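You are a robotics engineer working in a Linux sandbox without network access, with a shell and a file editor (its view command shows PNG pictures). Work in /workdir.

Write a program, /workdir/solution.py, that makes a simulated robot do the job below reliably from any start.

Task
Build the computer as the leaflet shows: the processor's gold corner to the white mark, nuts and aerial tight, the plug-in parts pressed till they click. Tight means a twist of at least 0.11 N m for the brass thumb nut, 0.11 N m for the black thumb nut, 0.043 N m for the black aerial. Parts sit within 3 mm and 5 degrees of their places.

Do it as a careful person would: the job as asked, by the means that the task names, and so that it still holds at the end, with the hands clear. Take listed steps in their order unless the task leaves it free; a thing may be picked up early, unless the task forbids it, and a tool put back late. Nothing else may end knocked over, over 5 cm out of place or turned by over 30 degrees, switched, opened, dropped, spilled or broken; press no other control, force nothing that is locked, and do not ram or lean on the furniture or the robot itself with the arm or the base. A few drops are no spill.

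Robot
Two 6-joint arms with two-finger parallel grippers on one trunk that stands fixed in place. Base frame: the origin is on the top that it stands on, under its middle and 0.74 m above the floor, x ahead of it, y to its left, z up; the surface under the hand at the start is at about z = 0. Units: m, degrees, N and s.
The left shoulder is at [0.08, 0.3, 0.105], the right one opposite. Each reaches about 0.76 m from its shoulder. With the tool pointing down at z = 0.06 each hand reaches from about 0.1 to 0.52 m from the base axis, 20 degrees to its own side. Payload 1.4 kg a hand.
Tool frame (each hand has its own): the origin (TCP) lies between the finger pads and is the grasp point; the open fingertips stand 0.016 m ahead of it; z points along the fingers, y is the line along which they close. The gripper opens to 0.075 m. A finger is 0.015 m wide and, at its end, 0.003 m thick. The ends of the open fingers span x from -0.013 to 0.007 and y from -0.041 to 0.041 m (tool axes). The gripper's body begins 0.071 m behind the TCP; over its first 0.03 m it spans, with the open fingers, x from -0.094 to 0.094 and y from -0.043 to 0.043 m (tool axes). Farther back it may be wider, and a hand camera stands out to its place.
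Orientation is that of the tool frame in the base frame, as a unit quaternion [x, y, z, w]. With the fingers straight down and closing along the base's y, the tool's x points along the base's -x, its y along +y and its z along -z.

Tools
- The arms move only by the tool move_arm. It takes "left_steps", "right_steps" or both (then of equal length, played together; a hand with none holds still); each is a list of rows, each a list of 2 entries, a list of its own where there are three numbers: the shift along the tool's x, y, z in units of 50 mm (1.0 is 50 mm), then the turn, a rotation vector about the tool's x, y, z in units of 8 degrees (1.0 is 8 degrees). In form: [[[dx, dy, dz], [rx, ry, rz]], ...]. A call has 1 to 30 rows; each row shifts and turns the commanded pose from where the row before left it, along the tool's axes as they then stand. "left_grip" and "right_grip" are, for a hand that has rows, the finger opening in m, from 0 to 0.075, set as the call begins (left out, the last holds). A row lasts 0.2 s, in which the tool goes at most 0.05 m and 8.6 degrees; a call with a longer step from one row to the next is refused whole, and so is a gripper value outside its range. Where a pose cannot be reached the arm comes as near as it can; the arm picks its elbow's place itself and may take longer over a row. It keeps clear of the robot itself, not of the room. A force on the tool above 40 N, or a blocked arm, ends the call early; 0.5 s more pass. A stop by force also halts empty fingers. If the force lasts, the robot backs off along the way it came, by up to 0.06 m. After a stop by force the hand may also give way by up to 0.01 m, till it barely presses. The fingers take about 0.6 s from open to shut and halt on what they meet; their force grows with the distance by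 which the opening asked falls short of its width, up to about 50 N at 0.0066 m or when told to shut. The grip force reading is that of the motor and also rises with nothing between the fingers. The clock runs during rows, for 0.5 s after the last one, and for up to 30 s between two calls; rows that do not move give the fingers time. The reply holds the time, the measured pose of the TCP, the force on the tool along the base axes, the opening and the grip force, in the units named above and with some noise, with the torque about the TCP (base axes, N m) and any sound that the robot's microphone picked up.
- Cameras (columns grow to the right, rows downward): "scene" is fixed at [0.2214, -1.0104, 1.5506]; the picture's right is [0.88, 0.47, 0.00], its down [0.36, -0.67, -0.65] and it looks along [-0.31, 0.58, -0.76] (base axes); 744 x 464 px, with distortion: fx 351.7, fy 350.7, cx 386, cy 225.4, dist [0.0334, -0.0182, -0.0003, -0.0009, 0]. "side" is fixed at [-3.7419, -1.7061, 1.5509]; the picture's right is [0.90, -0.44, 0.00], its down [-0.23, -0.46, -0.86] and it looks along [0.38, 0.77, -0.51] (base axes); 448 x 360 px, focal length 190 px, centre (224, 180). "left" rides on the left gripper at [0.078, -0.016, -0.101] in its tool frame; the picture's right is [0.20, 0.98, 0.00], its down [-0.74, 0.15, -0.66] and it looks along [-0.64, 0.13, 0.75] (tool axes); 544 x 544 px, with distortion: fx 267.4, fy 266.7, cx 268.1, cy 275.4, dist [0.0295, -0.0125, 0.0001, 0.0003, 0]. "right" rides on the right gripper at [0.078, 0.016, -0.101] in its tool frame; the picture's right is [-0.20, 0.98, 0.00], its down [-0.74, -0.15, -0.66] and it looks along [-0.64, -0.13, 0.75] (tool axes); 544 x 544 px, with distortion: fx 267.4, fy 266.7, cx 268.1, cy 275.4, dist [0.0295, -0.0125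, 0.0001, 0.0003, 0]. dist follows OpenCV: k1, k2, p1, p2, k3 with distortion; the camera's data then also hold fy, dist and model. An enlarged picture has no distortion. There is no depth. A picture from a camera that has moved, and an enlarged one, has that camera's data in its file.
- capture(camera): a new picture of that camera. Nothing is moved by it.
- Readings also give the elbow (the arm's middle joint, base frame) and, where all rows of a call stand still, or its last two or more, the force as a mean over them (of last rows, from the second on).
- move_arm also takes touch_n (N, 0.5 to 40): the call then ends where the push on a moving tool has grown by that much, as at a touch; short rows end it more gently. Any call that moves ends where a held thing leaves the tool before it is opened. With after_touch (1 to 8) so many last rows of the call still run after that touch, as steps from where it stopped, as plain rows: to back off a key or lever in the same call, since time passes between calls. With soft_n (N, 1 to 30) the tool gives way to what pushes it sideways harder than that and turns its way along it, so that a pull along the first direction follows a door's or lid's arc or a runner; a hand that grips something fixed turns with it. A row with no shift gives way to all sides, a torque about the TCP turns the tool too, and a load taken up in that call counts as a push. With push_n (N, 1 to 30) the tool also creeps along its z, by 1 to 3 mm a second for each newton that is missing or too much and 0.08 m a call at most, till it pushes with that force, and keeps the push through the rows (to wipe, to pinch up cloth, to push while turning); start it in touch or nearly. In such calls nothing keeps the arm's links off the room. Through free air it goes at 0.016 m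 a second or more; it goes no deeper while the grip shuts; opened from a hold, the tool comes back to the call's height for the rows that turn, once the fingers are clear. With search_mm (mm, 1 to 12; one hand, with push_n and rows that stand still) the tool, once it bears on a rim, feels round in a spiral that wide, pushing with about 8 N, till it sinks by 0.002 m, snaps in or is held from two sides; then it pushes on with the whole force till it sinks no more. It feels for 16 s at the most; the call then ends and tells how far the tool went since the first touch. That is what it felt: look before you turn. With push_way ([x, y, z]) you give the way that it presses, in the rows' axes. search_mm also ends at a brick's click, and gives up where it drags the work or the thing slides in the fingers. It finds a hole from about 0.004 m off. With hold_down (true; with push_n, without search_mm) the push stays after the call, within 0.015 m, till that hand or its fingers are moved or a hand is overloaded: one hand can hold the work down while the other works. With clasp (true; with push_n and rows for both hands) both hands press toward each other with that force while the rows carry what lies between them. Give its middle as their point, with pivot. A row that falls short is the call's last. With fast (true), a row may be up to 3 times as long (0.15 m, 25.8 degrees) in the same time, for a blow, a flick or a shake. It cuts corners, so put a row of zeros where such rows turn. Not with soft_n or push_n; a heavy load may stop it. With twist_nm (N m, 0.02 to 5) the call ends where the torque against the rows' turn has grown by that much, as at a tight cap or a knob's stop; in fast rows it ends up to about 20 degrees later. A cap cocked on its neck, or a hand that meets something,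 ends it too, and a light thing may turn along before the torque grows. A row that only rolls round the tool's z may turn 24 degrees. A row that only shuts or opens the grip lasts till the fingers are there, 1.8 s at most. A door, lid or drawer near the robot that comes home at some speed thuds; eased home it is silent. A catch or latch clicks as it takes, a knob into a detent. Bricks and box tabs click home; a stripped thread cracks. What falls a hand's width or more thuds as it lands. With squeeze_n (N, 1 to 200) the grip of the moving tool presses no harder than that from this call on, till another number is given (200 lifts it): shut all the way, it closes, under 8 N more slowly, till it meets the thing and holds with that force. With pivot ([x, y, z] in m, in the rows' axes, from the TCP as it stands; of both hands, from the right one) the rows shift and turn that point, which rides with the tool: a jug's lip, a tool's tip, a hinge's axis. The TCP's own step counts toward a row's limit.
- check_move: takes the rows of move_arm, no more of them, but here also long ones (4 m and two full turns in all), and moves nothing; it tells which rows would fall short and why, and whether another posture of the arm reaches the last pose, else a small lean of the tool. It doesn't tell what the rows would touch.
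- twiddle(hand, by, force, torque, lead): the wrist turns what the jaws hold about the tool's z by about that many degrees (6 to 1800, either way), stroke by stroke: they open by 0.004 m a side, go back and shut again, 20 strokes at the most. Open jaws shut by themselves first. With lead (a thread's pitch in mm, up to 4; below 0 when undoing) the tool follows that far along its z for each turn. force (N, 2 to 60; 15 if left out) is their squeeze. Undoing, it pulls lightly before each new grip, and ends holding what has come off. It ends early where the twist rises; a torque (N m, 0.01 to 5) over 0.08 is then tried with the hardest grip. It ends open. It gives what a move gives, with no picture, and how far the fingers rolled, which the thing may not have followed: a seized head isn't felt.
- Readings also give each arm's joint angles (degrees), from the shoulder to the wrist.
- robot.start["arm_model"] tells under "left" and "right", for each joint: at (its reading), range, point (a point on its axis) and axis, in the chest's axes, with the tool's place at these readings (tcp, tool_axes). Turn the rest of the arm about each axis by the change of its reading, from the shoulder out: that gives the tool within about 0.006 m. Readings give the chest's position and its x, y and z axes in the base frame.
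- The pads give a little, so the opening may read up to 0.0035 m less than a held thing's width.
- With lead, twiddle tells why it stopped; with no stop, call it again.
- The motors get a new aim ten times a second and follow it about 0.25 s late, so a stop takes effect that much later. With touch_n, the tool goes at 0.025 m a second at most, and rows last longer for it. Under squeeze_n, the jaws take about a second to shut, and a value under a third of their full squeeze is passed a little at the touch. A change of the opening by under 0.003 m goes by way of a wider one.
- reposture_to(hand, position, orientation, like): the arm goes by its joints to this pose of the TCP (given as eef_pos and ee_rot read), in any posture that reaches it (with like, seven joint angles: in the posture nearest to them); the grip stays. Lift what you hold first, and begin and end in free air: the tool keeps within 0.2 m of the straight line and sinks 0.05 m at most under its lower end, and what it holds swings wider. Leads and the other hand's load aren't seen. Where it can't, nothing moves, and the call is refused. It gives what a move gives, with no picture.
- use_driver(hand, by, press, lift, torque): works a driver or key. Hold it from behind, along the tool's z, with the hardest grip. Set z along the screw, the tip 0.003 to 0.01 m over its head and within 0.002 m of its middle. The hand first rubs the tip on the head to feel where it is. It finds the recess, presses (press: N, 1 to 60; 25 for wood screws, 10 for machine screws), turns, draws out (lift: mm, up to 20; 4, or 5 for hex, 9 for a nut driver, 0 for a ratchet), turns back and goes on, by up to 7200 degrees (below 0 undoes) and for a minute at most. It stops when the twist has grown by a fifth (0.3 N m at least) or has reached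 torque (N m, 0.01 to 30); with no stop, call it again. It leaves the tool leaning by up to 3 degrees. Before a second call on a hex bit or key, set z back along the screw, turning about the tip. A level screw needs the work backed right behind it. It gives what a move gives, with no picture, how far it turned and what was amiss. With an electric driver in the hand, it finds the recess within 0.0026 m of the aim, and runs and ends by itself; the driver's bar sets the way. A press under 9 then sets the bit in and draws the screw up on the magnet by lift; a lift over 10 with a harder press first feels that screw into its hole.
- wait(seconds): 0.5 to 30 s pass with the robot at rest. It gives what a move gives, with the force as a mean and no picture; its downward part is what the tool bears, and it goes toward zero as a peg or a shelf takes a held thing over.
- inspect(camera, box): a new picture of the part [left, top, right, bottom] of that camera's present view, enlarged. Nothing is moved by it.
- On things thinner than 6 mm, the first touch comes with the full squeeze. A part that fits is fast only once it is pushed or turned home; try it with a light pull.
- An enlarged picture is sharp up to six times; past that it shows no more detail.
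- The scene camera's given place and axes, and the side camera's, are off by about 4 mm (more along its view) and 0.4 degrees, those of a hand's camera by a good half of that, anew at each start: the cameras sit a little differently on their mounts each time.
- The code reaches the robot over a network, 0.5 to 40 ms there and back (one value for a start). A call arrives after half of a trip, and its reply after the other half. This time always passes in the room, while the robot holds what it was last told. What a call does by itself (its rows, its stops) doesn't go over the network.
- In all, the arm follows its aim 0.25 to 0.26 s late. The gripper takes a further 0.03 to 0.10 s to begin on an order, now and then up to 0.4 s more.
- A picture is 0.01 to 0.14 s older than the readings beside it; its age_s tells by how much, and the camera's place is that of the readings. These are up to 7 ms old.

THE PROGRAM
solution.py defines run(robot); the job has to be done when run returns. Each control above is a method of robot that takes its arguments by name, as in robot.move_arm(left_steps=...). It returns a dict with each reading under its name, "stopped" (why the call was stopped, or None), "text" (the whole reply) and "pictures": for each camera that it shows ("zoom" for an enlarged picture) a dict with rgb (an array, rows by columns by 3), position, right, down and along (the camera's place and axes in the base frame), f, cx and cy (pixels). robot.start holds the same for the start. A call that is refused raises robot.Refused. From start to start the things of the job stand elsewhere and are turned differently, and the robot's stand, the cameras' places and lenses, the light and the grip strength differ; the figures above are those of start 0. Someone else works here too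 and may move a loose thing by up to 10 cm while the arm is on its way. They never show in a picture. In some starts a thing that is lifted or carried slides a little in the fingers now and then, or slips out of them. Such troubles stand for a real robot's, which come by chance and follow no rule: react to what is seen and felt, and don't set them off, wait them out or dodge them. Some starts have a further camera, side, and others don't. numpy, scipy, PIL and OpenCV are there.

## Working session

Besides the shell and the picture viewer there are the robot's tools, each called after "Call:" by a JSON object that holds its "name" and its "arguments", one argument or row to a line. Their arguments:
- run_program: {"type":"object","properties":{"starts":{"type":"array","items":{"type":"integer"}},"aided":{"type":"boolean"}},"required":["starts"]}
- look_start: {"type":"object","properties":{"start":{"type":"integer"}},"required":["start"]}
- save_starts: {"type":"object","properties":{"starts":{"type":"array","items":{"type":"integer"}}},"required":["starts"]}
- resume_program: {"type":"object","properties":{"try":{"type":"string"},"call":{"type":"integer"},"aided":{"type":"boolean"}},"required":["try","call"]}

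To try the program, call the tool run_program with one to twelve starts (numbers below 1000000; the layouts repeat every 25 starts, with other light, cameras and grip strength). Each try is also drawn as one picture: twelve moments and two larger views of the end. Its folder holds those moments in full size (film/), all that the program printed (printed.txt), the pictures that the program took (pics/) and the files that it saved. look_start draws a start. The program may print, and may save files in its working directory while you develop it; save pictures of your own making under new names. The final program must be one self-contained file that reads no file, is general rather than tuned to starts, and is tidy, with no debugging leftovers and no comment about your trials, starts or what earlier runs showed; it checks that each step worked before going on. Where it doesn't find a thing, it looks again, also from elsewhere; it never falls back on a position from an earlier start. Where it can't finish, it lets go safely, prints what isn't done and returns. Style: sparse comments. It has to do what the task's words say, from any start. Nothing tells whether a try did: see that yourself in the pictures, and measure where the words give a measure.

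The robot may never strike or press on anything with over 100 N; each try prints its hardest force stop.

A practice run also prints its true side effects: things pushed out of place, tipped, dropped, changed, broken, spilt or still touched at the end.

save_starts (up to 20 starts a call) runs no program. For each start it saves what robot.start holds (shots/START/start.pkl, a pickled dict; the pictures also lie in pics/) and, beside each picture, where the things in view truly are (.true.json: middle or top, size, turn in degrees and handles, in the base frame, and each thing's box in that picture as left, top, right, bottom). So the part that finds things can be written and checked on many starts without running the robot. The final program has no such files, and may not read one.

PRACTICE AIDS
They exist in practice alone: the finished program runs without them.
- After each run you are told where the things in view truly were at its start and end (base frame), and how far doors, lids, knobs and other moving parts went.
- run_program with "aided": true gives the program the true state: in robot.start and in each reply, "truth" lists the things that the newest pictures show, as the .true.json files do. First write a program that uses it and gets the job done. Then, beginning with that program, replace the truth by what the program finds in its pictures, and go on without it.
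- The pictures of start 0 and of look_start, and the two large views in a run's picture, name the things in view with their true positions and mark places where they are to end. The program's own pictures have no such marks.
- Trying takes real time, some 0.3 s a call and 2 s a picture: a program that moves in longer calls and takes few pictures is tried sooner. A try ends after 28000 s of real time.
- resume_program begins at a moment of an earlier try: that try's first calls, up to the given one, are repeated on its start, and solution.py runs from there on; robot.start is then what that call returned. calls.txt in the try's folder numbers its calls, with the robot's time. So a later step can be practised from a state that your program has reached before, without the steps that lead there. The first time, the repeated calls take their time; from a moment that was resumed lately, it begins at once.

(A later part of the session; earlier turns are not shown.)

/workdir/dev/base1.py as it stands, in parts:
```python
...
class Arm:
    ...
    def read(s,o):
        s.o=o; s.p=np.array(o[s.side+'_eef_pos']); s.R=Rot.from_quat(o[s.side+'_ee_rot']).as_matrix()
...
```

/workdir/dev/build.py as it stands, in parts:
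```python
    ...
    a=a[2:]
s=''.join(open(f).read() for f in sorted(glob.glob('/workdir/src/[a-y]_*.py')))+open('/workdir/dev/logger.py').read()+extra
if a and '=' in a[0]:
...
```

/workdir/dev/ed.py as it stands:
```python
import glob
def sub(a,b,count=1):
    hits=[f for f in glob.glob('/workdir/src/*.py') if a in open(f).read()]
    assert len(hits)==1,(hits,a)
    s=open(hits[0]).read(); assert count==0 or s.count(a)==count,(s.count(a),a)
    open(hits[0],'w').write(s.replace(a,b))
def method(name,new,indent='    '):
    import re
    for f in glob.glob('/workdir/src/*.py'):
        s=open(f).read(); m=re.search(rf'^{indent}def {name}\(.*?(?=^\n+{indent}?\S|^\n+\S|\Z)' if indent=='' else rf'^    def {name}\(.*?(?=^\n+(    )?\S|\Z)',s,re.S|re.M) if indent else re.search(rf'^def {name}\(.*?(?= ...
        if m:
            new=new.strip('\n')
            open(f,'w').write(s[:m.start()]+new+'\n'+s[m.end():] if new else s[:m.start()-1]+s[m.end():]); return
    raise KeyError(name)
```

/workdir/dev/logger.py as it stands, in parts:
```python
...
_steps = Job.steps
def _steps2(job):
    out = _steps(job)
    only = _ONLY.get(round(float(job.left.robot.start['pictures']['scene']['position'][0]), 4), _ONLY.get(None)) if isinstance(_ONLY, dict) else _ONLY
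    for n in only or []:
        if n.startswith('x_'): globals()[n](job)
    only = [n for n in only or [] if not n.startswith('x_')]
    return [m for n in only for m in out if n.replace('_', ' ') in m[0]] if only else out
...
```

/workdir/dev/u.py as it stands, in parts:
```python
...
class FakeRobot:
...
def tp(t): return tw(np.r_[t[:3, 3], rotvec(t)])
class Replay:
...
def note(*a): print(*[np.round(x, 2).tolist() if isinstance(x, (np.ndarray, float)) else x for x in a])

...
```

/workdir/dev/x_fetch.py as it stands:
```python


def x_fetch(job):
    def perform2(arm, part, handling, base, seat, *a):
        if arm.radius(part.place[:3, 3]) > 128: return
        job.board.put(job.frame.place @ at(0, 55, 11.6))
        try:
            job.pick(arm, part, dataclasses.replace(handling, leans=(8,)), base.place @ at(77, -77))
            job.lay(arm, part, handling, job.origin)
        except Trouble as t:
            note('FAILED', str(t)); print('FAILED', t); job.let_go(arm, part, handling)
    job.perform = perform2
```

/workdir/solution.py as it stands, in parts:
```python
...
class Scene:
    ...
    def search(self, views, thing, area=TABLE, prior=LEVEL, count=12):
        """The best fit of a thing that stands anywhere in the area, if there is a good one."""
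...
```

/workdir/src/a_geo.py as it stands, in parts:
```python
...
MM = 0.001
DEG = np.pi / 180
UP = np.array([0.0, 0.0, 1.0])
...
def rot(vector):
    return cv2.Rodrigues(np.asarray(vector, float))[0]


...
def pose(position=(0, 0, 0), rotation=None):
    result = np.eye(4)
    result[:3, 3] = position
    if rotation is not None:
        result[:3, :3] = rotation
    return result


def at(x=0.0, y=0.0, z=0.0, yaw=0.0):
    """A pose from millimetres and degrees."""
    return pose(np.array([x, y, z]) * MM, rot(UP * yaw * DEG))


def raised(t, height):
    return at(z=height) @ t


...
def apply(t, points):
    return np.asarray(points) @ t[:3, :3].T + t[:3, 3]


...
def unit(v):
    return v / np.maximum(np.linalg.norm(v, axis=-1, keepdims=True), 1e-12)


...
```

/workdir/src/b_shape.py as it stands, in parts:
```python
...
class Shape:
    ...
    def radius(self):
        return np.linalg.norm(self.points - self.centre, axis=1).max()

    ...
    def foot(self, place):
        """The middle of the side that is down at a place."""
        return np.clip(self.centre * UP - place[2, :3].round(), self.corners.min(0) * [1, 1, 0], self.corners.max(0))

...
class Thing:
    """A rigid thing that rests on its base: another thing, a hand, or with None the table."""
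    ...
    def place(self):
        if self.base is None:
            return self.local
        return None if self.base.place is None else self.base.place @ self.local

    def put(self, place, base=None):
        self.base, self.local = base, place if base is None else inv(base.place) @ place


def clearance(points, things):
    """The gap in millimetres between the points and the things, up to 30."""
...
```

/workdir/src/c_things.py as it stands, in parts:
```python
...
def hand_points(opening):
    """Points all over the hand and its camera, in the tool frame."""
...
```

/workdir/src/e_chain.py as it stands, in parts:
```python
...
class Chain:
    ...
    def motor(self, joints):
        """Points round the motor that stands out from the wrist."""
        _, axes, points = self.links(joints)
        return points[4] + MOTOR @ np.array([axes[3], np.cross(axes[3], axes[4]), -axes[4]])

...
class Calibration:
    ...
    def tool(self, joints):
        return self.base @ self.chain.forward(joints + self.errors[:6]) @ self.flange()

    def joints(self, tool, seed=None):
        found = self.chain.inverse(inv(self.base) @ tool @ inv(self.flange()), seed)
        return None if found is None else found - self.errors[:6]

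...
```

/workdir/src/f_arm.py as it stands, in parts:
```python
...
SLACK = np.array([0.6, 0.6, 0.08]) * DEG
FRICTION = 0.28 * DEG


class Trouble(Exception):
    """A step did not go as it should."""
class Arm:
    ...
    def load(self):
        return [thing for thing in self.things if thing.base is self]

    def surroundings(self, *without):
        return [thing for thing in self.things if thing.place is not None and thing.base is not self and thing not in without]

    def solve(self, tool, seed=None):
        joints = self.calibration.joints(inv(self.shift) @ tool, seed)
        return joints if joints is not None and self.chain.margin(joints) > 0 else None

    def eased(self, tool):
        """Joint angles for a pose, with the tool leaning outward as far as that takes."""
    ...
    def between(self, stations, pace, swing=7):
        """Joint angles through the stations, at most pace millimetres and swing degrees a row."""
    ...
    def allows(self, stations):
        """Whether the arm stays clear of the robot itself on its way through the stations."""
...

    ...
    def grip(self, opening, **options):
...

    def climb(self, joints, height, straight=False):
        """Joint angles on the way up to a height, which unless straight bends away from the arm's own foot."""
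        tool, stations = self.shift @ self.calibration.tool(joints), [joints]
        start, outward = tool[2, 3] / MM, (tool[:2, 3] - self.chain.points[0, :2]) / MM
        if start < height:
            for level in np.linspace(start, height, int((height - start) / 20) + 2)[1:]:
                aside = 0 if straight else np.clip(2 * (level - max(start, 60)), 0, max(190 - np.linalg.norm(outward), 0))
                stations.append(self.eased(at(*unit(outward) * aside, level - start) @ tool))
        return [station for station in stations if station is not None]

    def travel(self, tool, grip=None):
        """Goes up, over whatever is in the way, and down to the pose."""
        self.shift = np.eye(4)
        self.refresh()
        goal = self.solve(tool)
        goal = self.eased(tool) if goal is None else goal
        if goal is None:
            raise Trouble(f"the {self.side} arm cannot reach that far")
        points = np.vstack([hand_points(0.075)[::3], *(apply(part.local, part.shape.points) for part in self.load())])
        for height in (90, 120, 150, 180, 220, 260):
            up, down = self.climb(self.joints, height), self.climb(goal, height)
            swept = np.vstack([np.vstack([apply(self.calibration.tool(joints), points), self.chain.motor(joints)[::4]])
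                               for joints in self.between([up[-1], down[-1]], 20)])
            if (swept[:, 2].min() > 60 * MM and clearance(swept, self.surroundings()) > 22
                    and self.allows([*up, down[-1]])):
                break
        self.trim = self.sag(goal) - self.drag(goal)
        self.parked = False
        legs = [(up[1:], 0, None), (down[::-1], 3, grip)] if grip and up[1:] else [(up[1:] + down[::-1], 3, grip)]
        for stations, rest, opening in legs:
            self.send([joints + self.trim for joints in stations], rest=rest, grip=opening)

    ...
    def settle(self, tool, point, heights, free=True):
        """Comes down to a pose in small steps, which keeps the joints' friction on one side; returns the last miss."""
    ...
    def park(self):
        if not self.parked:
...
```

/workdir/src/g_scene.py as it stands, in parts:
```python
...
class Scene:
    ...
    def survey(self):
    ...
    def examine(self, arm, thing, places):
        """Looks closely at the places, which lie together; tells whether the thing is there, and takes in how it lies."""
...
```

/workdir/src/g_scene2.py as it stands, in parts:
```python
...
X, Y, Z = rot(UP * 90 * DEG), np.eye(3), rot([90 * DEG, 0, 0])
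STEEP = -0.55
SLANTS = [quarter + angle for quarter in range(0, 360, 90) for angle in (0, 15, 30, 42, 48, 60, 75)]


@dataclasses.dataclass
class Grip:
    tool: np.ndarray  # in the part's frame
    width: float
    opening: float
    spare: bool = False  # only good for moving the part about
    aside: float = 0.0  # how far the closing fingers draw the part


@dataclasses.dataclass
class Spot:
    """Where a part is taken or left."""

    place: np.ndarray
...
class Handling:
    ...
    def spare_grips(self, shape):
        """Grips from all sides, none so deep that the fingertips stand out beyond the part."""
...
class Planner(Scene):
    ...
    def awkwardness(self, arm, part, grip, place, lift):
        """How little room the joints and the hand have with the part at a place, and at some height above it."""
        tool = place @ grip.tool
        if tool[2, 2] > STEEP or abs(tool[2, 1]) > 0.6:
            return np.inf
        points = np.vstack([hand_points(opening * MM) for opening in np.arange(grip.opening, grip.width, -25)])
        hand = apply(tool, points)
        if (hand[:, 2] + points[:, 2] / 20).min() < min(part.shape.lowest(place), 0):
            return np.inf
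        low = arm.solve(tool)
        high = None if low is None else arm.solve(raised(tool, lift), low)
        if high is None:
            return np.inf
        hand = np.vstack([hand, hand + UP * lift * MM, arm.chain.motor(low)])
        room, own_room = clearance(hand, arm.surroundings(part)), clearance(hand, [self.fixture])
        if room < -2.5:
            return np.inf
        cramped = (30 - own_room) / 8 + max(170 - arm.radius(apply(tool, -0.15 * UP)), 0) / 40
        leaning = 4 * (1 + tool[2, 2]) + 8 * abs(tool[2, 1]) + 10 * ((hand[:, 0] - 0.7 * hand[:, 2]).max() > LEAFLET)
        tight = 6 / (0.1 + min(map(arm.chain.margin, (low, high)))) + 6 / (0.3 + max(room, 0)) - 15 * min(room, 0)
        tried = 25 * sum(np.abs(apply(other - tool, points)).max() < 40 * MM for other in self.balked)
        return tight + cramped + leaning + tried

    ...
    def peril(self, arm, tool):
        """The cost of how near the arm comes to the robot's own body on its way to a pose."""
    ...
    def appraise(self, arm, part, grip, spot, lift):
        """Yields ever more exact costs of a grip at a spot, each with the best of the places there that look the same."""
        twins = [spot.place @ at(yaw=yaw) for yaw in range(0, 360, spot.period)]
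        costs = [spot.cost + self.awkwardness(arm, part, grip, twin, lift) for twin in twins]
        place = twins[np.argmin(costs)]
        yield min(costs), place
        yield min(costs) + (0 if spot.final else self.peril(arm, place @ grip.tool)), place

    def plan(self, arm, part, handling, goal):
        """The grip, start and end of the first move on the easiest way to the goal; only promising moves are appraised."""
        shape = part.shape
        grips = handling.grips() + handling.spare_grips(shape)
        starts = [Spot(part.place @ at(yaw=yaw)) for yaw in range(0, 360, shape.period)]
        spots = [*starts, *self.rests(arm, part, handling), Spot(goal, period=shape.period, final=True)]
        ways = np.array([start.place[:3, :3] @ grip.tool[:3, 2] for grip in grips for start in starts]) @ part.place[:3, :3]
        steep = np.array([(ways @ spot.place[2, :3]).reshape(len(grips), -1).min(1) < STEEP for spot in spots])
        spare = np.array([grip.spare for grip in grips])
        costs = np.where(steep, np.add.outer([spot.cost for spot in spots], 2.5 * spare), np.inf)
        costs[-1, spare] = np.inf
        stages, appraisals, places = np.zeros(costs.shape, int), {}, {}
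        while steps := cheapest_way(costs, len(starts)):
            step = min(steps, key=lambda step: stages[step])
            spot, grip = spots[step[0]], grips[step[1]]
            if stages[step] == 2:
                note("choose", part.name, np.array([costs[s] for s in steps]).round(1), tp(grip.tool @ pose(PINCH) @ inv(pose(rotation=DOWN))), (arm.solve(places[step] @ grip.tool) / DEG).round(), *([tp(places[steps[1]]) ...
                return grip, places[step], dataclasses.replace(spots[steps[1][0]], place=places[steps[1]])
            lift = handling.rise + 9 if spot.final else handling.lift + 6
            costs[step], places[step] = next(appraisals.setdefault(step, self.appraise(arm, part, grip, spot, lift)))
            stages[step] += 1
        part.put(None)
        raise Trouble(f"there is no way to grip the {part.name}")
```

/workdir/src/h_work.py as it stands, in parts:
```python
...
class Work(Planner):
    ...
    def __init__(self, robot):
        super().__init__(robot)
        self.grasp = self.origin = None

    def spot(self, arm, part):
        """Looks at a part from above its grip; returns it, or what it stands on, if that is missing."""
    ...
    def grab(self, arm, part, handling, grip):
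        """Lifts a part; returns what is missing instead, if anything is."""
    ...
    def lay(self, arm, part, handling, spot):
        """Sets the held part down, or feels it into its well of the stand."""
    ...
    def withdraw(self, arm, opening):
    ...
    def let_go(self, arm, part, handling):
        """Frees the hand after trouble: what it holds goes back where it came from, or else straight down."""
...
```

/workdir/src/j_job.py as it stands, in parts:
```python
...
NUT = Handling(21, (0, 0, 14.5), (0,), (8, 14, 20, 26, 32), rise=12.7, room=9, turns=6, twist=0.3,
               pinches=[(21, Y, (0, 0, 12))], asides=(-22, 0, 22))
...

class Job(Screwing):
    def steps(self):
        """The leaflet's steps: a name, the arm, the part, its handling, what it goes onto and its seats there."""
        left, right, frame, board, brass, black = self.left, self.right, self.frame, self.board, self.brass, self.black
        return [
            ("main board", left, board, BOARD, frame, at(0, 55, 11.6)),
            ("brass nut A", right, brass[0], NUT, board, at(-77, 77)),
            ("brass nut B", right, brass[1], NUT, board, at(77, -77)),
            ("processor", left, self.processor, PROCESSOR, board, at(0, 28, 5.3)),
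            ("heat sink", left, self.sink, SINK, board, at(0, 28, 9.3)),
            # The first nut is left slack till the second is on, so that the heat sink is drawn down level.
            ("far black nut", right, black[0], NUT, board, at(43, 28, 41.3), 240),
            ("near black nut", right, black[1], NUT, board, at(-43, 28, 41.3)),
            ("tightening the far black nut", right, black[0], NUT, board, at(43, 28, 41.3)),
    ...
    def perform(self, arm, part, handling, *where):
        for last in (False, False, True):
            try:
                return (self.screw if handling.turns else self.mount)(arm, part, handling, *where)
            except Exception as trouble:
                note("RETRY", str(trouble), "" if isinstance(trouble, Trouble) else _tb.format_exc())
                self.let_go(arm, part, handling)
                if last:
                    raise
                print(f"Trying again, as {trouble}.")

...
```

```bash
cd /workdir && sed -n '/^class Replay/,/^def \|^class [A-QS-Z]/p' dev/u.py | head -30; ./py <<'E' | tail -14
r=Replay('031_start3'); j=Job(r); j.survey(); n=j.brass[1]; arm=j.right
print(tp(n.place),(arm.calibration.errors[:11]/DEG).round(1))
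for g in NUT.spare_grips(n.shape)[:12]: print(g.aside,round(np.arccos(-g.tool[2,2])/DEG),np.round([j.awkwardness(arm,n,g,n.place@at(yaw=t),26) for t in range(-30,61,15)]))
E
```

```text
class Replay:
    class Refused(Exception): pass
    def __init__(s,run):
        s.C=calls(run); s.k=0; s.pics=picmap(run); s.start=s.fill(0); s.truth={}
        for c in s.C:
            for t in c[3].get('truth') or []: s.truth.setdefault(t['name'],{})[tuple(np.round(t['centre'][:2],2))]=at(t['centre'][0]*1000,t['centre'][1]*1000,t['foot_top_z'][0]*1000,t['yaw']+90)
    def fill(s,k):
        o=s.C[k][3]
        for n,p in o.get('pictures',{}).items():
            f=s.pics.get(k); p['rgb']=cv2.imread(f)[...,::-1] if f else np.zeros((544,544,3),np.uint8)
        return o
    def __getattr__(s,name):
        def call(**kw):
            if name=='check_move': return {'text':''}
            if name in('capture','inspect'):
                s.k+=1
                while s.C[s.k][1] not in ('capture','inspect'): s.k+=1
            else:
                while s.k+1<len(s.C) and s.C[s.k+1][1] not in ('capture','inspect'): s.k+=1
                if s.C[s.k][1] in ('capture','inspect'): raise EOFError
            return s.fill(s.k)
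        return call
def note(*a): print(*[np.round(x, 2).tolist() if isinstance(x, (np.ndarray, float)) else x for x in a])
found black nut 0.8 [244.32, -346.61, -0.78, 0.0, -0.01, 0.0]
[ 110.81 -231.42    0.03    0.01   -0.09   -0.  ] [ 0.   0.8  0.4  2.9 -2.6  2.9  0.3 -1.  -0.   0.1 -0. ]
-22 22 [inf inf inf inf inf inf inf]
-22 27 [inf inf inf inf inf inf inf]
-22 32 [inf inf inf inf inf inf inf]
-22 38 [inf inf inf inf inf inf inf]
0 22 [inf inf inf inf inf inf inf]
0 27 [inf inf inf inf inf inf inf]
0 32 [inf inf inf inf inf inf inf]
0 38 [inf inf inf inf inf inf inf]
22 22 [inf inf inf inf inf inf inf]
22 27 [inf inf inf inf inf inf inf]
22 32 [inf inf inf inf inf inf inf]
22 38 [inf inf inf inf inf inf inf]
```

```bash
cd /workdir && ./py <<'E' | tail -22
r=Replay('031_start3'); j=Job(r); j.survey(); n=j.brass[1]; arm=j.right
import pickle; pickle.dump((arm.calibration.errors,[(t.name,t.place) for t in j.things]),open('/workdir/tmp/s3.pkl','wb'))
G=NUT.spare_grips(n.shape)
for g in (G[6],G[9],G[10]):
  for t in (-15,0,15):
    tool=n.place@at(yaw=t)@g.tool; q=arm.calibration.joints(tool,None); hand=apply(tool,np.vstack([hand_points(o * MM) for o in np.arange(g.opening, g.width, -25)]))
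    print(g.aside,t,None if q is None else (q/DEG).round(),[(x.name,round(c)) for x in arm.surroundings(n) for c in [clearance(hand,[x])] if c<20],[(x.name,round(c)) for x in arm.surroundings(n) for c in [clearance(arm.chain.motor(q),[x])] if c<20] if q is not None else '')
E
```

```text
found main board 0.71 [422.14, 267.24, 23.0, 0.0, -0.0, 5.34]
found parts stand 0.55 [417.21, -287.63, -0.27, -0.04, -0.03, 8.03]
found power supply 0.87 [243.19, -238.75, 1.4, -0.34, 0.32, 99.28]
found heat sink 0.68 [136.3, 137.55, -3.63, 0.2, 0.06, 71.67]
found fan 0.71 [296.78, 410.39, -0.66, 0.07, -0.02, -73.74]
found processor 0.55 [375.99, 468.26, 16.97, -0.08, -0.03, 87.43]
found brass nut 1.0 [110.81, -231.42, 0.03, 0.01, -0.09, -0.0]
found brass nut 0.81 [130.32, -408.84, 0.14, -0.03, 0.0, 0.0]
found black nut 0.87 [289.08, -439.63, -0.73, 0.01, 0.0, 0.0]
found black nut 0.8 [244.32, -346.61, -0.78, 0.0, -0.01, 0.0]
0 -15 [ 15.  -2. 146.  62.  77.  23.] [('power supply', -19), ('robot', 1)] []
0 0 [ 25.   2. 142.  62.  79.  19.] [('power supply', -16), ('robot', 5)] []
0 15 [ 34.   5. 139.  64.  82.  14.] [('power supply', -19), ('robot', 1)] []
22 -15 [ 24.  -6. 145.  59.  76.  32.] [('power supply', -18), ('robot', 1)] []
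22 0 [ 33.  -2. 142.  60.  78.  27.] [('power supply', -12), ('robot', 5)] []
22 15 [ 42.   1. 139.  61.  80.  21.] [('power supply', -14), ('robot', -1)] []
22 -15 [ 21.   0. 143.  60.  74.  29.] [('power supply', -20), ('robot', 1)] []
22 0 [ 31.   4. 140.  62.  76.  24.] [('power supply', -16), ('robot', 5)] []
22 15 [ 40.   6. 137.  63.  79.  19.] [('power supply', -19), ('robot', -1)] []
```

```bash
cd /workdir && python - <<'E'
import sys; sys.path.insert(0,'/workdir/dev')
from ed import *
method('climb','''    def climb(self, joints, height, straight=False):
        """Joint angles on the way up to a height, which unless straight swings away from the arm's own foot."""
        tool, stations = self.shift @ self.calibration.tool(joints), [joints]
        start, outward = tool[2, 3] / MM, unit((tool[:3, 3] - self.chain.points[0]) * [1, 1, 0])
        if start < height:
            for level in np.linspace(start, height, int((height - start) / 20) + 2)[1:]:
                aside = 0 if straight else np.clip(2 * (level - max(start, 60)), 0, max(ROOMY - self.radius(tool[:3, 3]), 0))
                swing = rot(np.cross(outward, UP) * np.clip(-outward @ tool[:3, 2], 0, 0.25 * aside * DEG))
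                stations.append(self.eased(pose(tool[:3, 3] + (outward * aside + UP * (level - start)) * MM, swing @ tool[:3, :3])))
        return [station for station in stations if station is not None]

    def swept(self, stations, points):
        """Where points of the hand, and the wrist's motor, pass on the way through the stations."""
        return np.vstack([np.vstack([apply(self.calibration.tool(joints), points), self.chain.motor(joints)[::2]])
                          for joints in self.between([stations[0], *stations], 15)])
''')
sub("""            swept = np.vstack([np.vstack([apply(self.calibration.tool(joints), points), self.chain.motor(joints)[::4]])
                               for joints in self.between([up[-1], down[-1]], 20)])
            if (swept[:, 2].min() > 60 * MM and clearance(swept, self.surroundings()) > 22
                    and self.allows([*up, down[-1]])):""","""            swept = self.swept([up[-1], down[-1]], points)
            if swept[:, 2].min() > 60 * MM and clearance(swept, self.surroundings()) > 22 and self.allows([*up, down[-1]]):""")
sub("FRICTION = 0.28 * DEG\n","FRICTION = 0.28 * DEG\nROOMY = 190\n")
sub('''    aside: float = 0.0  # how far the closing fingers draw the part
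''','''    aside: float = 0.0  # how far the closing fingers draw the part

    @functools.cached_property
    def points(self):
        """Points all over the hand as it shuts."""
        return np.vstack([hand_points(opening * MM) for opening in np.arange(self.opening, self.width, -25)])
''')
sub("""        points = np.vstack([hand_points(opening * MM) for opening in np.arange(grip.opening, grip.width, -25)])
        hand = apply(tool, points)
        if (hand[:, 2] + points[:, 2] / 20)""","""        hand = apply(tool, grip.points)
        if (hand[:, 2] + grip.points[:, 2] / 20)""")
sub("apply(other - tool, points)","apply(other - tool, grip.points)")
sub('''@dataclasses.dataclass
class Handling:''','''@dataclasses.dataclass
class Move:
    cost: float = np.inf  # of the pick
    grip: Grip = None
    start: np.ndarray = None
    end: Spot = None


@dataclasses.dataclass
class Handling:''')
method('peril','''    def peril(self, arm, part, grip, place):
        """The cost of how near the arm comes to the robot's own body, and to other things as it swings clear of that."""
        def passes(spare):
            nearer = at(*unit(arm.chain.points[0, :2] - tool[:2, 3]) * spare) @ tool
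            way = arm.approach(nearer)
            return way and arm.allows([*arm.climb(arm.joints, 180), *way])

        tool = place @ grip.tool
        if not passes(1):
            return np.inf
        swings = arm.radius(tool[:3, 3]) < ROOMY and arm.approach(tool)[:-2]
        room = clearance(arm.swept(swings, grip.points), arm.surroundings(part, self.fixture)) if swings else 30
        return np.inf if room < 5 else max(20 - room, 0) + (0 if passes(10) else 3 if passes(5) else 12)
''')
sub('''    def swept(self, stations, points):''','''    def approach(self, tool):
        """Joint angles on the way down to a pose, if there are any."""
        low, high = self.solve(tool), self.eased(raised(tool, 45))
        return [] if low is None or high is None else [*self.climb(high, 180)[::-1], low]

    def swept(self, stations, points):''')
sub("self.peril(arm, place @ grip.tool)","self.peril(arm, part, grip, place)")
sub('''"""The grip, start and end of the first move on the easiest way to the goal;''','''"""The first move on the easiest way to the goal;''')
sub("return grip, places[step], dataclasses.replace(spots[steps[1][0]], place=places[steps[1]])","return Move(costs[step], grip, places[step], dataclasses.replace(spots[steps[1][0]], place=places[steps[1]]))")
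sub('''        part.put(None)
        raise Trouble(f"there is no way to grip the {part.name}")''','''        return Move()''')
method('pick','''    def make_room(self, arm, part, handling, goal):
        """Moves the loose part aside that is most in the way of gripping another; tells whether there was one."""
        loose = {other: other.place for other in arm.surroundings(part) if other.base is None and other in self.handlings}
        for other in loose:
            other.put(None)
        move = self.plan(arm, part, handling, goal)
        for other, place in loose.items():
            other.put(place)
        if not loose or move.cost > AWKWARD:
            return False
        swept = arm.swept(arm.approach(move.start @ move.grip.tool), move.grip.points)
        other = min(loose, key=lambda other: clearance(swept, [other]))
        rests = [spot for spot in self.rests(arm, other, self.handlings[other]) if spot.base is None and spot.place[2, 2] > 0.99]
        rest = min(rests, key=lambda spot: spot.cost - clearance(swept, [Thing(other.name, other.shape, local=spot.place)]))
        note("ROOM", other.name, tp(rest.place))
        self.lay(arm, other, self.handlings[other], Spot(self.pick(arm, other, self.handlings[other], rest.place, clearing=False)))
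        return True

    def pick(self, arm, part, handling, goal, clearing=True):
        """Picks a part up, wherever it has got to and however it lies; returns the goal as it suits the grip."""
        (self.right if arm is self.left else self.left).park()
        missing = (part.base or part) if part.place is None else None
        for _ in range(9):
            if missing:
                (self.find_stand if missing is self.stand else self.find)(arm, missing)
            move, missing = self.plan(arm, part, handling, goal), None
            if move.cost > AWKWARD and clearing and self.make_room(arm, part, handling, goal):
                continue
            if move.grip is None:
                part.put(None)
                raise Trouble(f"there is no way to grip the {part.name}")
            part.put(move.start, part.base)
            missing = self.grab(arm, part, handling, move.grip)
            if not missing and move.end.final:
                return move.end.place
            if not missing:
                self.lay(arm, part, handling, move.end)
                if move.start[2, 2] < 0.99 and not self.examine(arm, part, [part.place]):
                    missing = part
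        raise Trouble(f"the {part.name} could not be picked up")
''')
sub("        self.grasp = self.origin = None\n","        self.grasp = self.origin = None\n        self.handlings = {}\n")
sub("STEEP = -0.55\n","STEEP = -0.55\nAWKWARD = 35\n")
sub('''class Job(Screwing):
''','''class Job(Screwing):
    def __init__(self, robot):
        super().__init__(robot)
        self.handlings = {part: handling for _, _, part, handling, *_ in self.steps()}

''')
method('let_go','''    def let_go(self, arm, opening):
        """Frees the hand after trouble: what it holds goes back where it came from, or else straight down."""
        for part in arm.load():
            with contextlib.suppress(Exception):
                return self.lay(arm, part, self.handlings[part], self.origin)
        for part in arm.load():
            with contextlib.suppress(Exception):
                arm.settle(arm.place, part.local[:3, 3], -np.arange(4, arm.place[2, 3] / MM, 4), free=False)
            part.put(part.place)
        with contextlib.suppress(Exception):
            self.withdraw(arm, max(opening, arm.opening / MM + 6))
''')
sub("self.let_go(arm, part, handling)","self.let_go(arm, handling.opening)")
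E
sed -i 's/job.let_go(arm, part, handling)/job.let_go(arm, handling.opening)/' dev/x_*.py; grep -n "class Thing" -A26 src/b_shape.py; cat dev/x_drop.py | head -50
```

```text
174:class Thing:
175-    """A rigid thing that rests on its base: another thing, a hand, or with None the table."""
176-
177-    def __init__(self, name, shape, height=0.0, weight=0.0, base=None, local=None):
178-        self.name, self.shape, self.height, self.weight = name, shape, height, weight
179-        self.base, self.local = base, local
180-
181-    @property
182-    def place(self):
183-        if self.base is None:
184-            return self.local
185-        return None if self.base.place is None else self.base.place @ self.local
186-
187-    def put(self, place, base=None):
188-        self.base, self.local = base, place if base is None else inv(base.place) @ place
189-
190-
191-def clearance(points, things):
192-    """The gap in millimetres between the points and the things, up to 30."""
193-    nearest = 30 * MM
194-    for thing in things:
195-        local = apply(inv(thing.place), points)
196-        low, high = thing.shape.points.min(0), thing.shape.points.max(0)
197-        local = local[np.all((local > low - abs(nearest)) & (local < high + abs(nearest)), axis=1)]
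198-        if len(local):
199-            nearest = min(nearest, thing.shape.distance(local))
200-    return nearest / MM


def _seed(job): return int(abs(job.left.robot.start['pictures']['scene']['position'][0]) * 1e4)
def drop_on_way(job, arm, part, fraction):
    def cut(stations, **k):
        del arm.send
        path = arm.between([arm.command, *stations], 30)
        arm.send(path[:max(2, int(len(path) * fraction))], rest=0)
        note('DROP', part.name, tp(part.place)); keep('drop', name=part.name, place=part.place)
        job.last = part.place
        part.base = part.local = None
        arm.grip(arm.opening / MM + 8, squeeze_n=200)
        raise Trouble(f"the {part.name} was let fall")
    arm.send = cut
def x_drop(job, only=None):
    if 'offers' in job.__dict__: return
    rng = np.random.default_rng(_seed(job)); offers, perform, dropped = job.offers, job.perform, set()
    def offers2(arm, part, handling, base, goal):
        if part not in dropped and base is not job.stand and (only is None or part in only):
            dropped.add(part); drop_on_way(job, arm, part, rng.uniform(0.15, 0.8))
        return offers(arm, part, handling, base, goal)
    def perform2(arm, part, *a):
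        try: perform(arm, part, *a)
        except Trouble as t:
            note('FAILED', str(t)); print('FAILED', t)
            if part is job.board: raise
    job.offers, job.perform = offers2, perform2
def x_heavy(job): x_drop(job, [job.board, job.supply])
def x_light(job): x_drop(job, [t for t in job.things if t is not job.board])
```

```bash
cd /workdir && python - <<'E'
s=open('dev/logger.py').read()
s=s.replace("    out = _steps(job)\n","    out = _steps(job)\n    if not job.handlings: return out\n")
open('dev/logger.py','w').write(s)
import glob,re,collections
d=collections.defaultdict(list)
for f in glob.glob('runs/02[2-6]_*/log.txt'):
    for l in open(f):
        m=re.search(r'choose (.*?) \(([\d.]+)',l)
        if m: d[m[1]].append(round(float(m[2])))
for k,v in d.items(): print(k,sorted(v)[-8:],len(v))
E
python dev/build.py --x dev/x_fetch.py x_fetch nut_B; python dev/lint.py solution.py | grep -v "unused local"; ./py <<'E' | tail -8
import pickle,time
e,th=pickle.load(open('/workdir/tmp/s3.pkl','rb')); j=Job(FakeRobot()); j.right.calibration.errors=e
for t,(n,p) in zip(j.things,th):
    if t.base is None: t.put(p)
j.board.put(j.frame.place@at(0,55,11.6),j.frame)
j.pick=lambda arm,part,h,goal,**k: print('pick',j.plan(arm,part,h,goal).cost); j.lay=lambda *a:0
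t=time.time(); print(j.make_room(j.right,j.brass[1],dataclasses.replace(NUT,leans=(8,)),j.board.place@at(77,-77)),time.time()-t)
E
```

```text
main board 1.93 [72] 1
disk 1.4 [0] 1
boot stick 2.9 [0] 1
aerial 1.55 [0, 0, 0, 0, 0, 0, 0] 7
memory stick 3.32 [0] 1
brass nut 0.69 [0] 1
black nut 0.57 [0, 0] 2
heat sink 1.29 [0] 1
heat sink 0.98 [0] 1
processor 3.16 [0, 0, 0] 3
main board [1, 1, 2, 2, 2, 2, 2, 2] 36
power supply [1, 1, 2, 2, 2, 4, 8, 31] 30
network card [2, 2, 2, 79, 79] 5
boot stick [1, 1, 1, 1, 2, 2, 4, 33] 12
main board 1.98 [72] 1
memory stick 3.39 [0] 1
disk 1.42 [0, 0] 2
aerial 1.54 [0, 0, 0, 0, 0, 0] 6
brass nut 2.74 [0] 1
brass nut 0.59 [0, 0, 0] 3
black nut 0.59 [0, 0, 0, 0, 0, 0, 0, 0] 9
fan 0.99 [0] 1
processor 3.18 [0] 1
brass nut [64, 64, 64, 64, 64, 65, 73, 80] 30
disk [1, 1, 1, 2, 2, 2, 2, 10] 14
processor [0, 0, 0, 2] 4
heat sink [0, 3, 4, 5] 4
fan [0, 0] 2
aerial [1, 1, 1, 1, 1, 1] 6
memory stick [2, 2, 2, 2, 4, 32] 6
main board 1.3 [72] 1
brass nut 0.46 [0, 0, 0, 0] 4
brass nut 0.49 [0] 1
processor 3.15 [0] 1
processor 7.8 [0] 1
heat sink 0.96 [0] 1
black nut 1.71 [0] 1
black nut 0.51 [0] 1
power supply 1.08 [0] 1
fan 1.98 [0, 0] 2
memory stick 3.58 [0] 1
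memory stick 5.45 [0] 1
disk 1.43 [0] 1
disk 1.58 [0] 1
boot stick 2.92 [0, 0] 2
main board 1.32 [72] 1
disk 1.56 [0] 1
brass nut 0.66 [0] 1
black nut 0.64 [0, 0, 0] 3
fan 0.92 [0] 1
heat sink 1.24 [0] 1
heat sink 0.94 [0] 1
heat sink 0.93 [0] 1
heat sink 0.92 [0] 1
black nut [1, 1] 2
main board 2.96 [72] 1
disk 1.45 [0, 0, 0] 3
boot stick 2.88 [0] 1
memory stick 3.47 [0] 1
brass nut 0.75 [0] 1
fan 1.05 [0, 0] 2
heat sink 1.07 [0] 1
main board 3.76 [72] 1
memory stick 3.45 [0] 1
brass nut 1.19 [0] 1
heat sink 2.9 [0] 1
main board 3.07 [72] 1
disk 1.46 [0, 0] 2
processor 3.2 [0, 0] 2
fan 1.03 [0] 1
main board 1.33 [72] 1
disk 1.5 [0, 0] 2
heat sink 1.09 [0] 1
processor 3.11 [0] 1
main board 2.21 [72] 1
brass nut 1.58 [0] 1
brass nut 0.43 [0, 0] 2
brass nut 0.47 [0, 0, 0] 3
heat sink 1.13 [0] 1
black nut 1.58 [0] 1
black nut 0.48 [0] 1
power supply 1.14 [0, 0, 0] 3
fan 1.97 [0] 1
memory stick 3.51 [0, 0] 2
memory stick 5.44 [0, 0] 2
disk 1.41 [0] 1
disk 1.55 [0] 1
boot stick 2.89 [0] 1
main board 3.56 [72] 1
brass nut 0.48 [0, 0] 2
processor 3.27 [0, 0, 0] 3
heat sink 1.04 [0] 1
black nut 1.73 [0] 1
black nut 0.43 [0] 1
power supply 1.05 [0] 1
power supply 1.17 [0] 1
disk 1.39 [0] 1
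disk 1.52 [0] 1
main board 3.9 [72] 1
network card 2.22 (-4.05 0 50 7.85 -7.85 89.75) [7.9, 21.9] [2] 1
boot stick 3.29 [0] 1
memory stick 4.32 [0] 1
brass nut 0.81 [0] 1
black nut 0.61 [0] 1
processor 3.25 [0] 1
heat sink 1.44 [0] 1
main board 2.0 [72, 72] 2
boot stick 2.86 [0] 1
memory stick 3.55 [0, 0, 0, 0, 0, 0] 6
brass nut 0.63 [0] 1
black nut 0.58 [0, 0, 0] 3
processor 3.33 [0, 0, 0] 3
fan 1.0 [0] 1
main board 2.05 [72, 72] 2
brass nut 0.67 [0] 1
brass nut 1.27 [0] 1
heat sink 1.31 [0] 1
heat sink 0.99 [0] 1
black nut 1.21 [0] 1
black nut 0.89 [0, 0] 2
fan 2.1 [0] 1
memory stick 3.75 [0] 1
memory stick 5.49 [0] 1
disk 1.57 [0, 0] 2
network card 2.02 (-4.05 0 50 7.85 -7.85 89.75) [7.9, 13.4] [0] 1
boot stick 3.03 [0] 1
main board 1.53 [72] 1
heat sink 1.47 [0] 1
heat sink 0.95 [0, 0] 2
black nut 1.16 [0] 1
power supply 17.98 [0] 1
fan 1.88 [0] 1
memory stick 3.69 [0, 0] 2
memory stick 5.47 [0, 0] 2
disk 1.6 [0] 1
boot stick 3.02 [0, 0] 2
boot stick 2.94 [0, 0, 0, 0, 0, 0, 0, 0] 10
main board 1.52 [72] 1
disk 1.44 [0, 0] 2
brass nut 0.64 [0] 1
fan 0.97 [0] 1
heat sink 2.12 [0] 1
main board 1.64 [72] 1
brass nut 0.6 [0] 1
brass nut 4.29 [0] 1
heat sink 1.03 [0] 1
black nut 1.59 [0] 1
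black nut 0.93 [0] 1
fan 1.89 [0] 1
boot stick 3.01 [0] 1
aerial 2.02 [0, 0, 0] 3
main board 2.02 [72] 1
brass nut 0.62 [0] 1
heat sink 1.11 [0] 1
black nut 1.18 [0] 1
power supply 1.11 [0] 1
fan 2.01 [0] 1
memory stick 3.7 [0] 1
memory stick 5.48 [0, 0] 2
disk 1.47 [0] 1
disk 1.64 [0] 1
boot stick 2.95 [0] 1
main board 2.23 [72] 1
main board 2.72 [72] 1
brass nut 0.65 [0, 0] 2
brass nut 0.44 [0] 1
brass nut 3.38 [0] 1
heat sink 1.01 [0] 1
black nut 1.29 [0] 1
black nut 0.49 [0] 1
power supply 1.01 [0] 1
fan 2.0 [0, 0] 2
memory stick 3.46 [0] 1
memory stick 5.43 [0] 1
disk 1.37 [0] 1
boot stick 2.73 [0] 1
main board 1.41 [72] 1
brass nut 3.32 [0] 1
processor 3.21 [0] 1
heat sink 1.49 [0] 1
black nut 1.19 [0] 1
black nut 0.86 [0] 1
power supply 4.61 [0] 1
fan 1.96 [0] 1
memory stick 3.73 [0] 1
disk 1.59 [0] 1
brass nut 0.7 [0] 1
brass nut 4.11 [0] 1
heat sink 1.05 [0] 1
black nut 1.62 [0] 1
black nut 0.87 [0, 0, 0, 0, 0, 0, 0] 7
main board 2.06 [72] 1
unused: ['t0', 'x_fetch']
self/arm attrs never set: []Traceback (most recent call last):
  File "/workdir/dev/_tmp12616.py", line 8, in <module>
    t=time.time(); print(j.make_room(j.right,j.brass[1],dataclasses.replace(NUT,leans=(8,)),j.board.place@at(77,-77)),time.time()-t)
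                         ~~~~~~~~~~~^^^^^^^^^^^^^^^^^^^^^^^^^^^^^^^^^^^^^^^^^^^^^^^^^^^^^^^^^^^^^^^^^^^^^^^^^^^^^^^^^
  File "/workdir/src/h_work.py", line 87, in make_room
    move = self.plan(arm, part, handling, goal)
  File "/workdir/src/g_scene2.py", line 205, in plan
    costs[step], places[step] = next(appraisals.setdefault(step, self.appraise(arm, part, grip, spot, lift)))
                                ~~~~^^^^^^^^^^^^^^^^^^^^^^^^^^^^^^^^^^^^^^^^^^^^^^^^^^^^^^^^^^^^^^^^^^^^^^^^^
  File "/workdir/src/g_scene2.py", line 184, in appraise
    yield min(costs) + (0 if spot.final else self.peril(arm, part, grip, place)), place
                                             ~~~~~~~~~~^^^^^^^^^^^^^^^^^^^^^^^^
  File "/workdir/src/g_scene2.py", line 172, in peril
    if not passes(1):
           ~~~~~~^^^
  File "/workdir/src/g_scene2.py", line 169, in passes
    return way and arm.allows([*arm.climb(arm.joints, 180), *way])
                   ~~~~~~~~~~^^^^^^^^^^^^^^^^^^^^^^^^^^^^^^^^^^^^^
  File "/workdir/src/f_arm.py", line 83, in allows
    return "would meet" not in self.robot.check_move(**self.rows(path))["text"]
                               ^^^^^^^^^^^^^^^^^^^^^
AttributeError: 'FakeRobot' object has no attribute 'check_move'
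```

```bash
cd /workdir && echo "FakeRobot.check_move=lambda s,**k:{'text':''}" >> dev/u.py; ./py <<'E' | tail -8 | cut -c1-200
import pickle,time
e,th=pickle.load(open('/workdir/tmp/s3.pkl','rb')); j=Job(FakeRobot()); j.right.calibration.errors=e
for t,(n,p) in zip(j.things,th):
    if t.base is None: t.put(p)
j.board.put(j.frame.place@at(0,55,11.6),j.frame)
j.pick=lambda arm,part,h,goal,**k: print('pick',j.plan(arm,part,h,goal).cost); j.lay=lambda *a:0
t=time.time(); print(j.make_room(j.right,j.brass[1],dataclasses.replace(NUT,leans=(8,)),j.board.place@at(77,-77)),time.time()-t)
E
```

```text
choose brass nut [2.3, 1.4] [0.0, 0.0, 14.5, 0.0, -8.0, 0.0] [-50.0, -29.0, 148.0, 53.0, 87.0, -52.0] 25 2
ROOM processor [184.9, -516.41, 0.0, 0.0, 0.0, 120.0]
pick inf
True 3.7375175952911377
```

```bash
cd /workdir && python - <<'E'
import sys; sys.path.insert(0,'/workdir/dev')
from ed import *
sub("""        if not loose or move.cost > AWKWARD:
            return False
        swept = arm.swept(arm.approach(move.start @ move.grip.tool), move.grip.points)
""","""        if move.cost > AWKWARD:
            return False
        swept = arm.swept(arm.approach(move.start @ move.grip.tool), move.grip.points)
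        if clearance(swept, loose) > 8:
            return False
""")
E
./py <<'E' | tail -8 | cut -c1-200
import pickle,time
e,th=pickle.load(open('/workdir/tmp/s3.pkl','rb')); j=Job(FakeRobot()); j.right.calibration.errors=e
for t,(n,p) in zip(j.things,th):
    if t.base is None: t.put(p)
j.board.put(j.frame.place@at(0,55,11.6),j.frame)
j.pick=lambda arm,part,h,goal,**k: print('pick',j.plan(arm,part,h,goal).cost); j.lay=lambda *a:0
t=time.time(); print(j.make_room(j.right,j.brass[0],dataclasses.replace(NUT,leans=(8,)),j.board.place@at(77,-77)),time.time()-t)
E
python dev/build.py --x dev/x_fetch.py x_fetch nut_B
```

```text
choose brass nut [5.4, 6.7, 6.4, 1.4] [0.0, 22.0, 14.5, 0.0, 22.0, 0.0] [30.0, -6.0, 142.0, 60.0, 81.0, 25.0] [228.43, -441.31, 0.0, -0.0, -0.0, -145.0] 747 4
ROOM power supply [145.41, -534.82, 0.0, 0.0, 0.0, 110.0]
choose power supply [0.4, 0.4] [0.0, 0.0, 34.0, 0.0, 0.0, 180.0] [6.0, -15.0, 136.0, 56.0, 93.0, 83.0] 16 2
pick 0.43703012952754283
True 7.798869848251343
```

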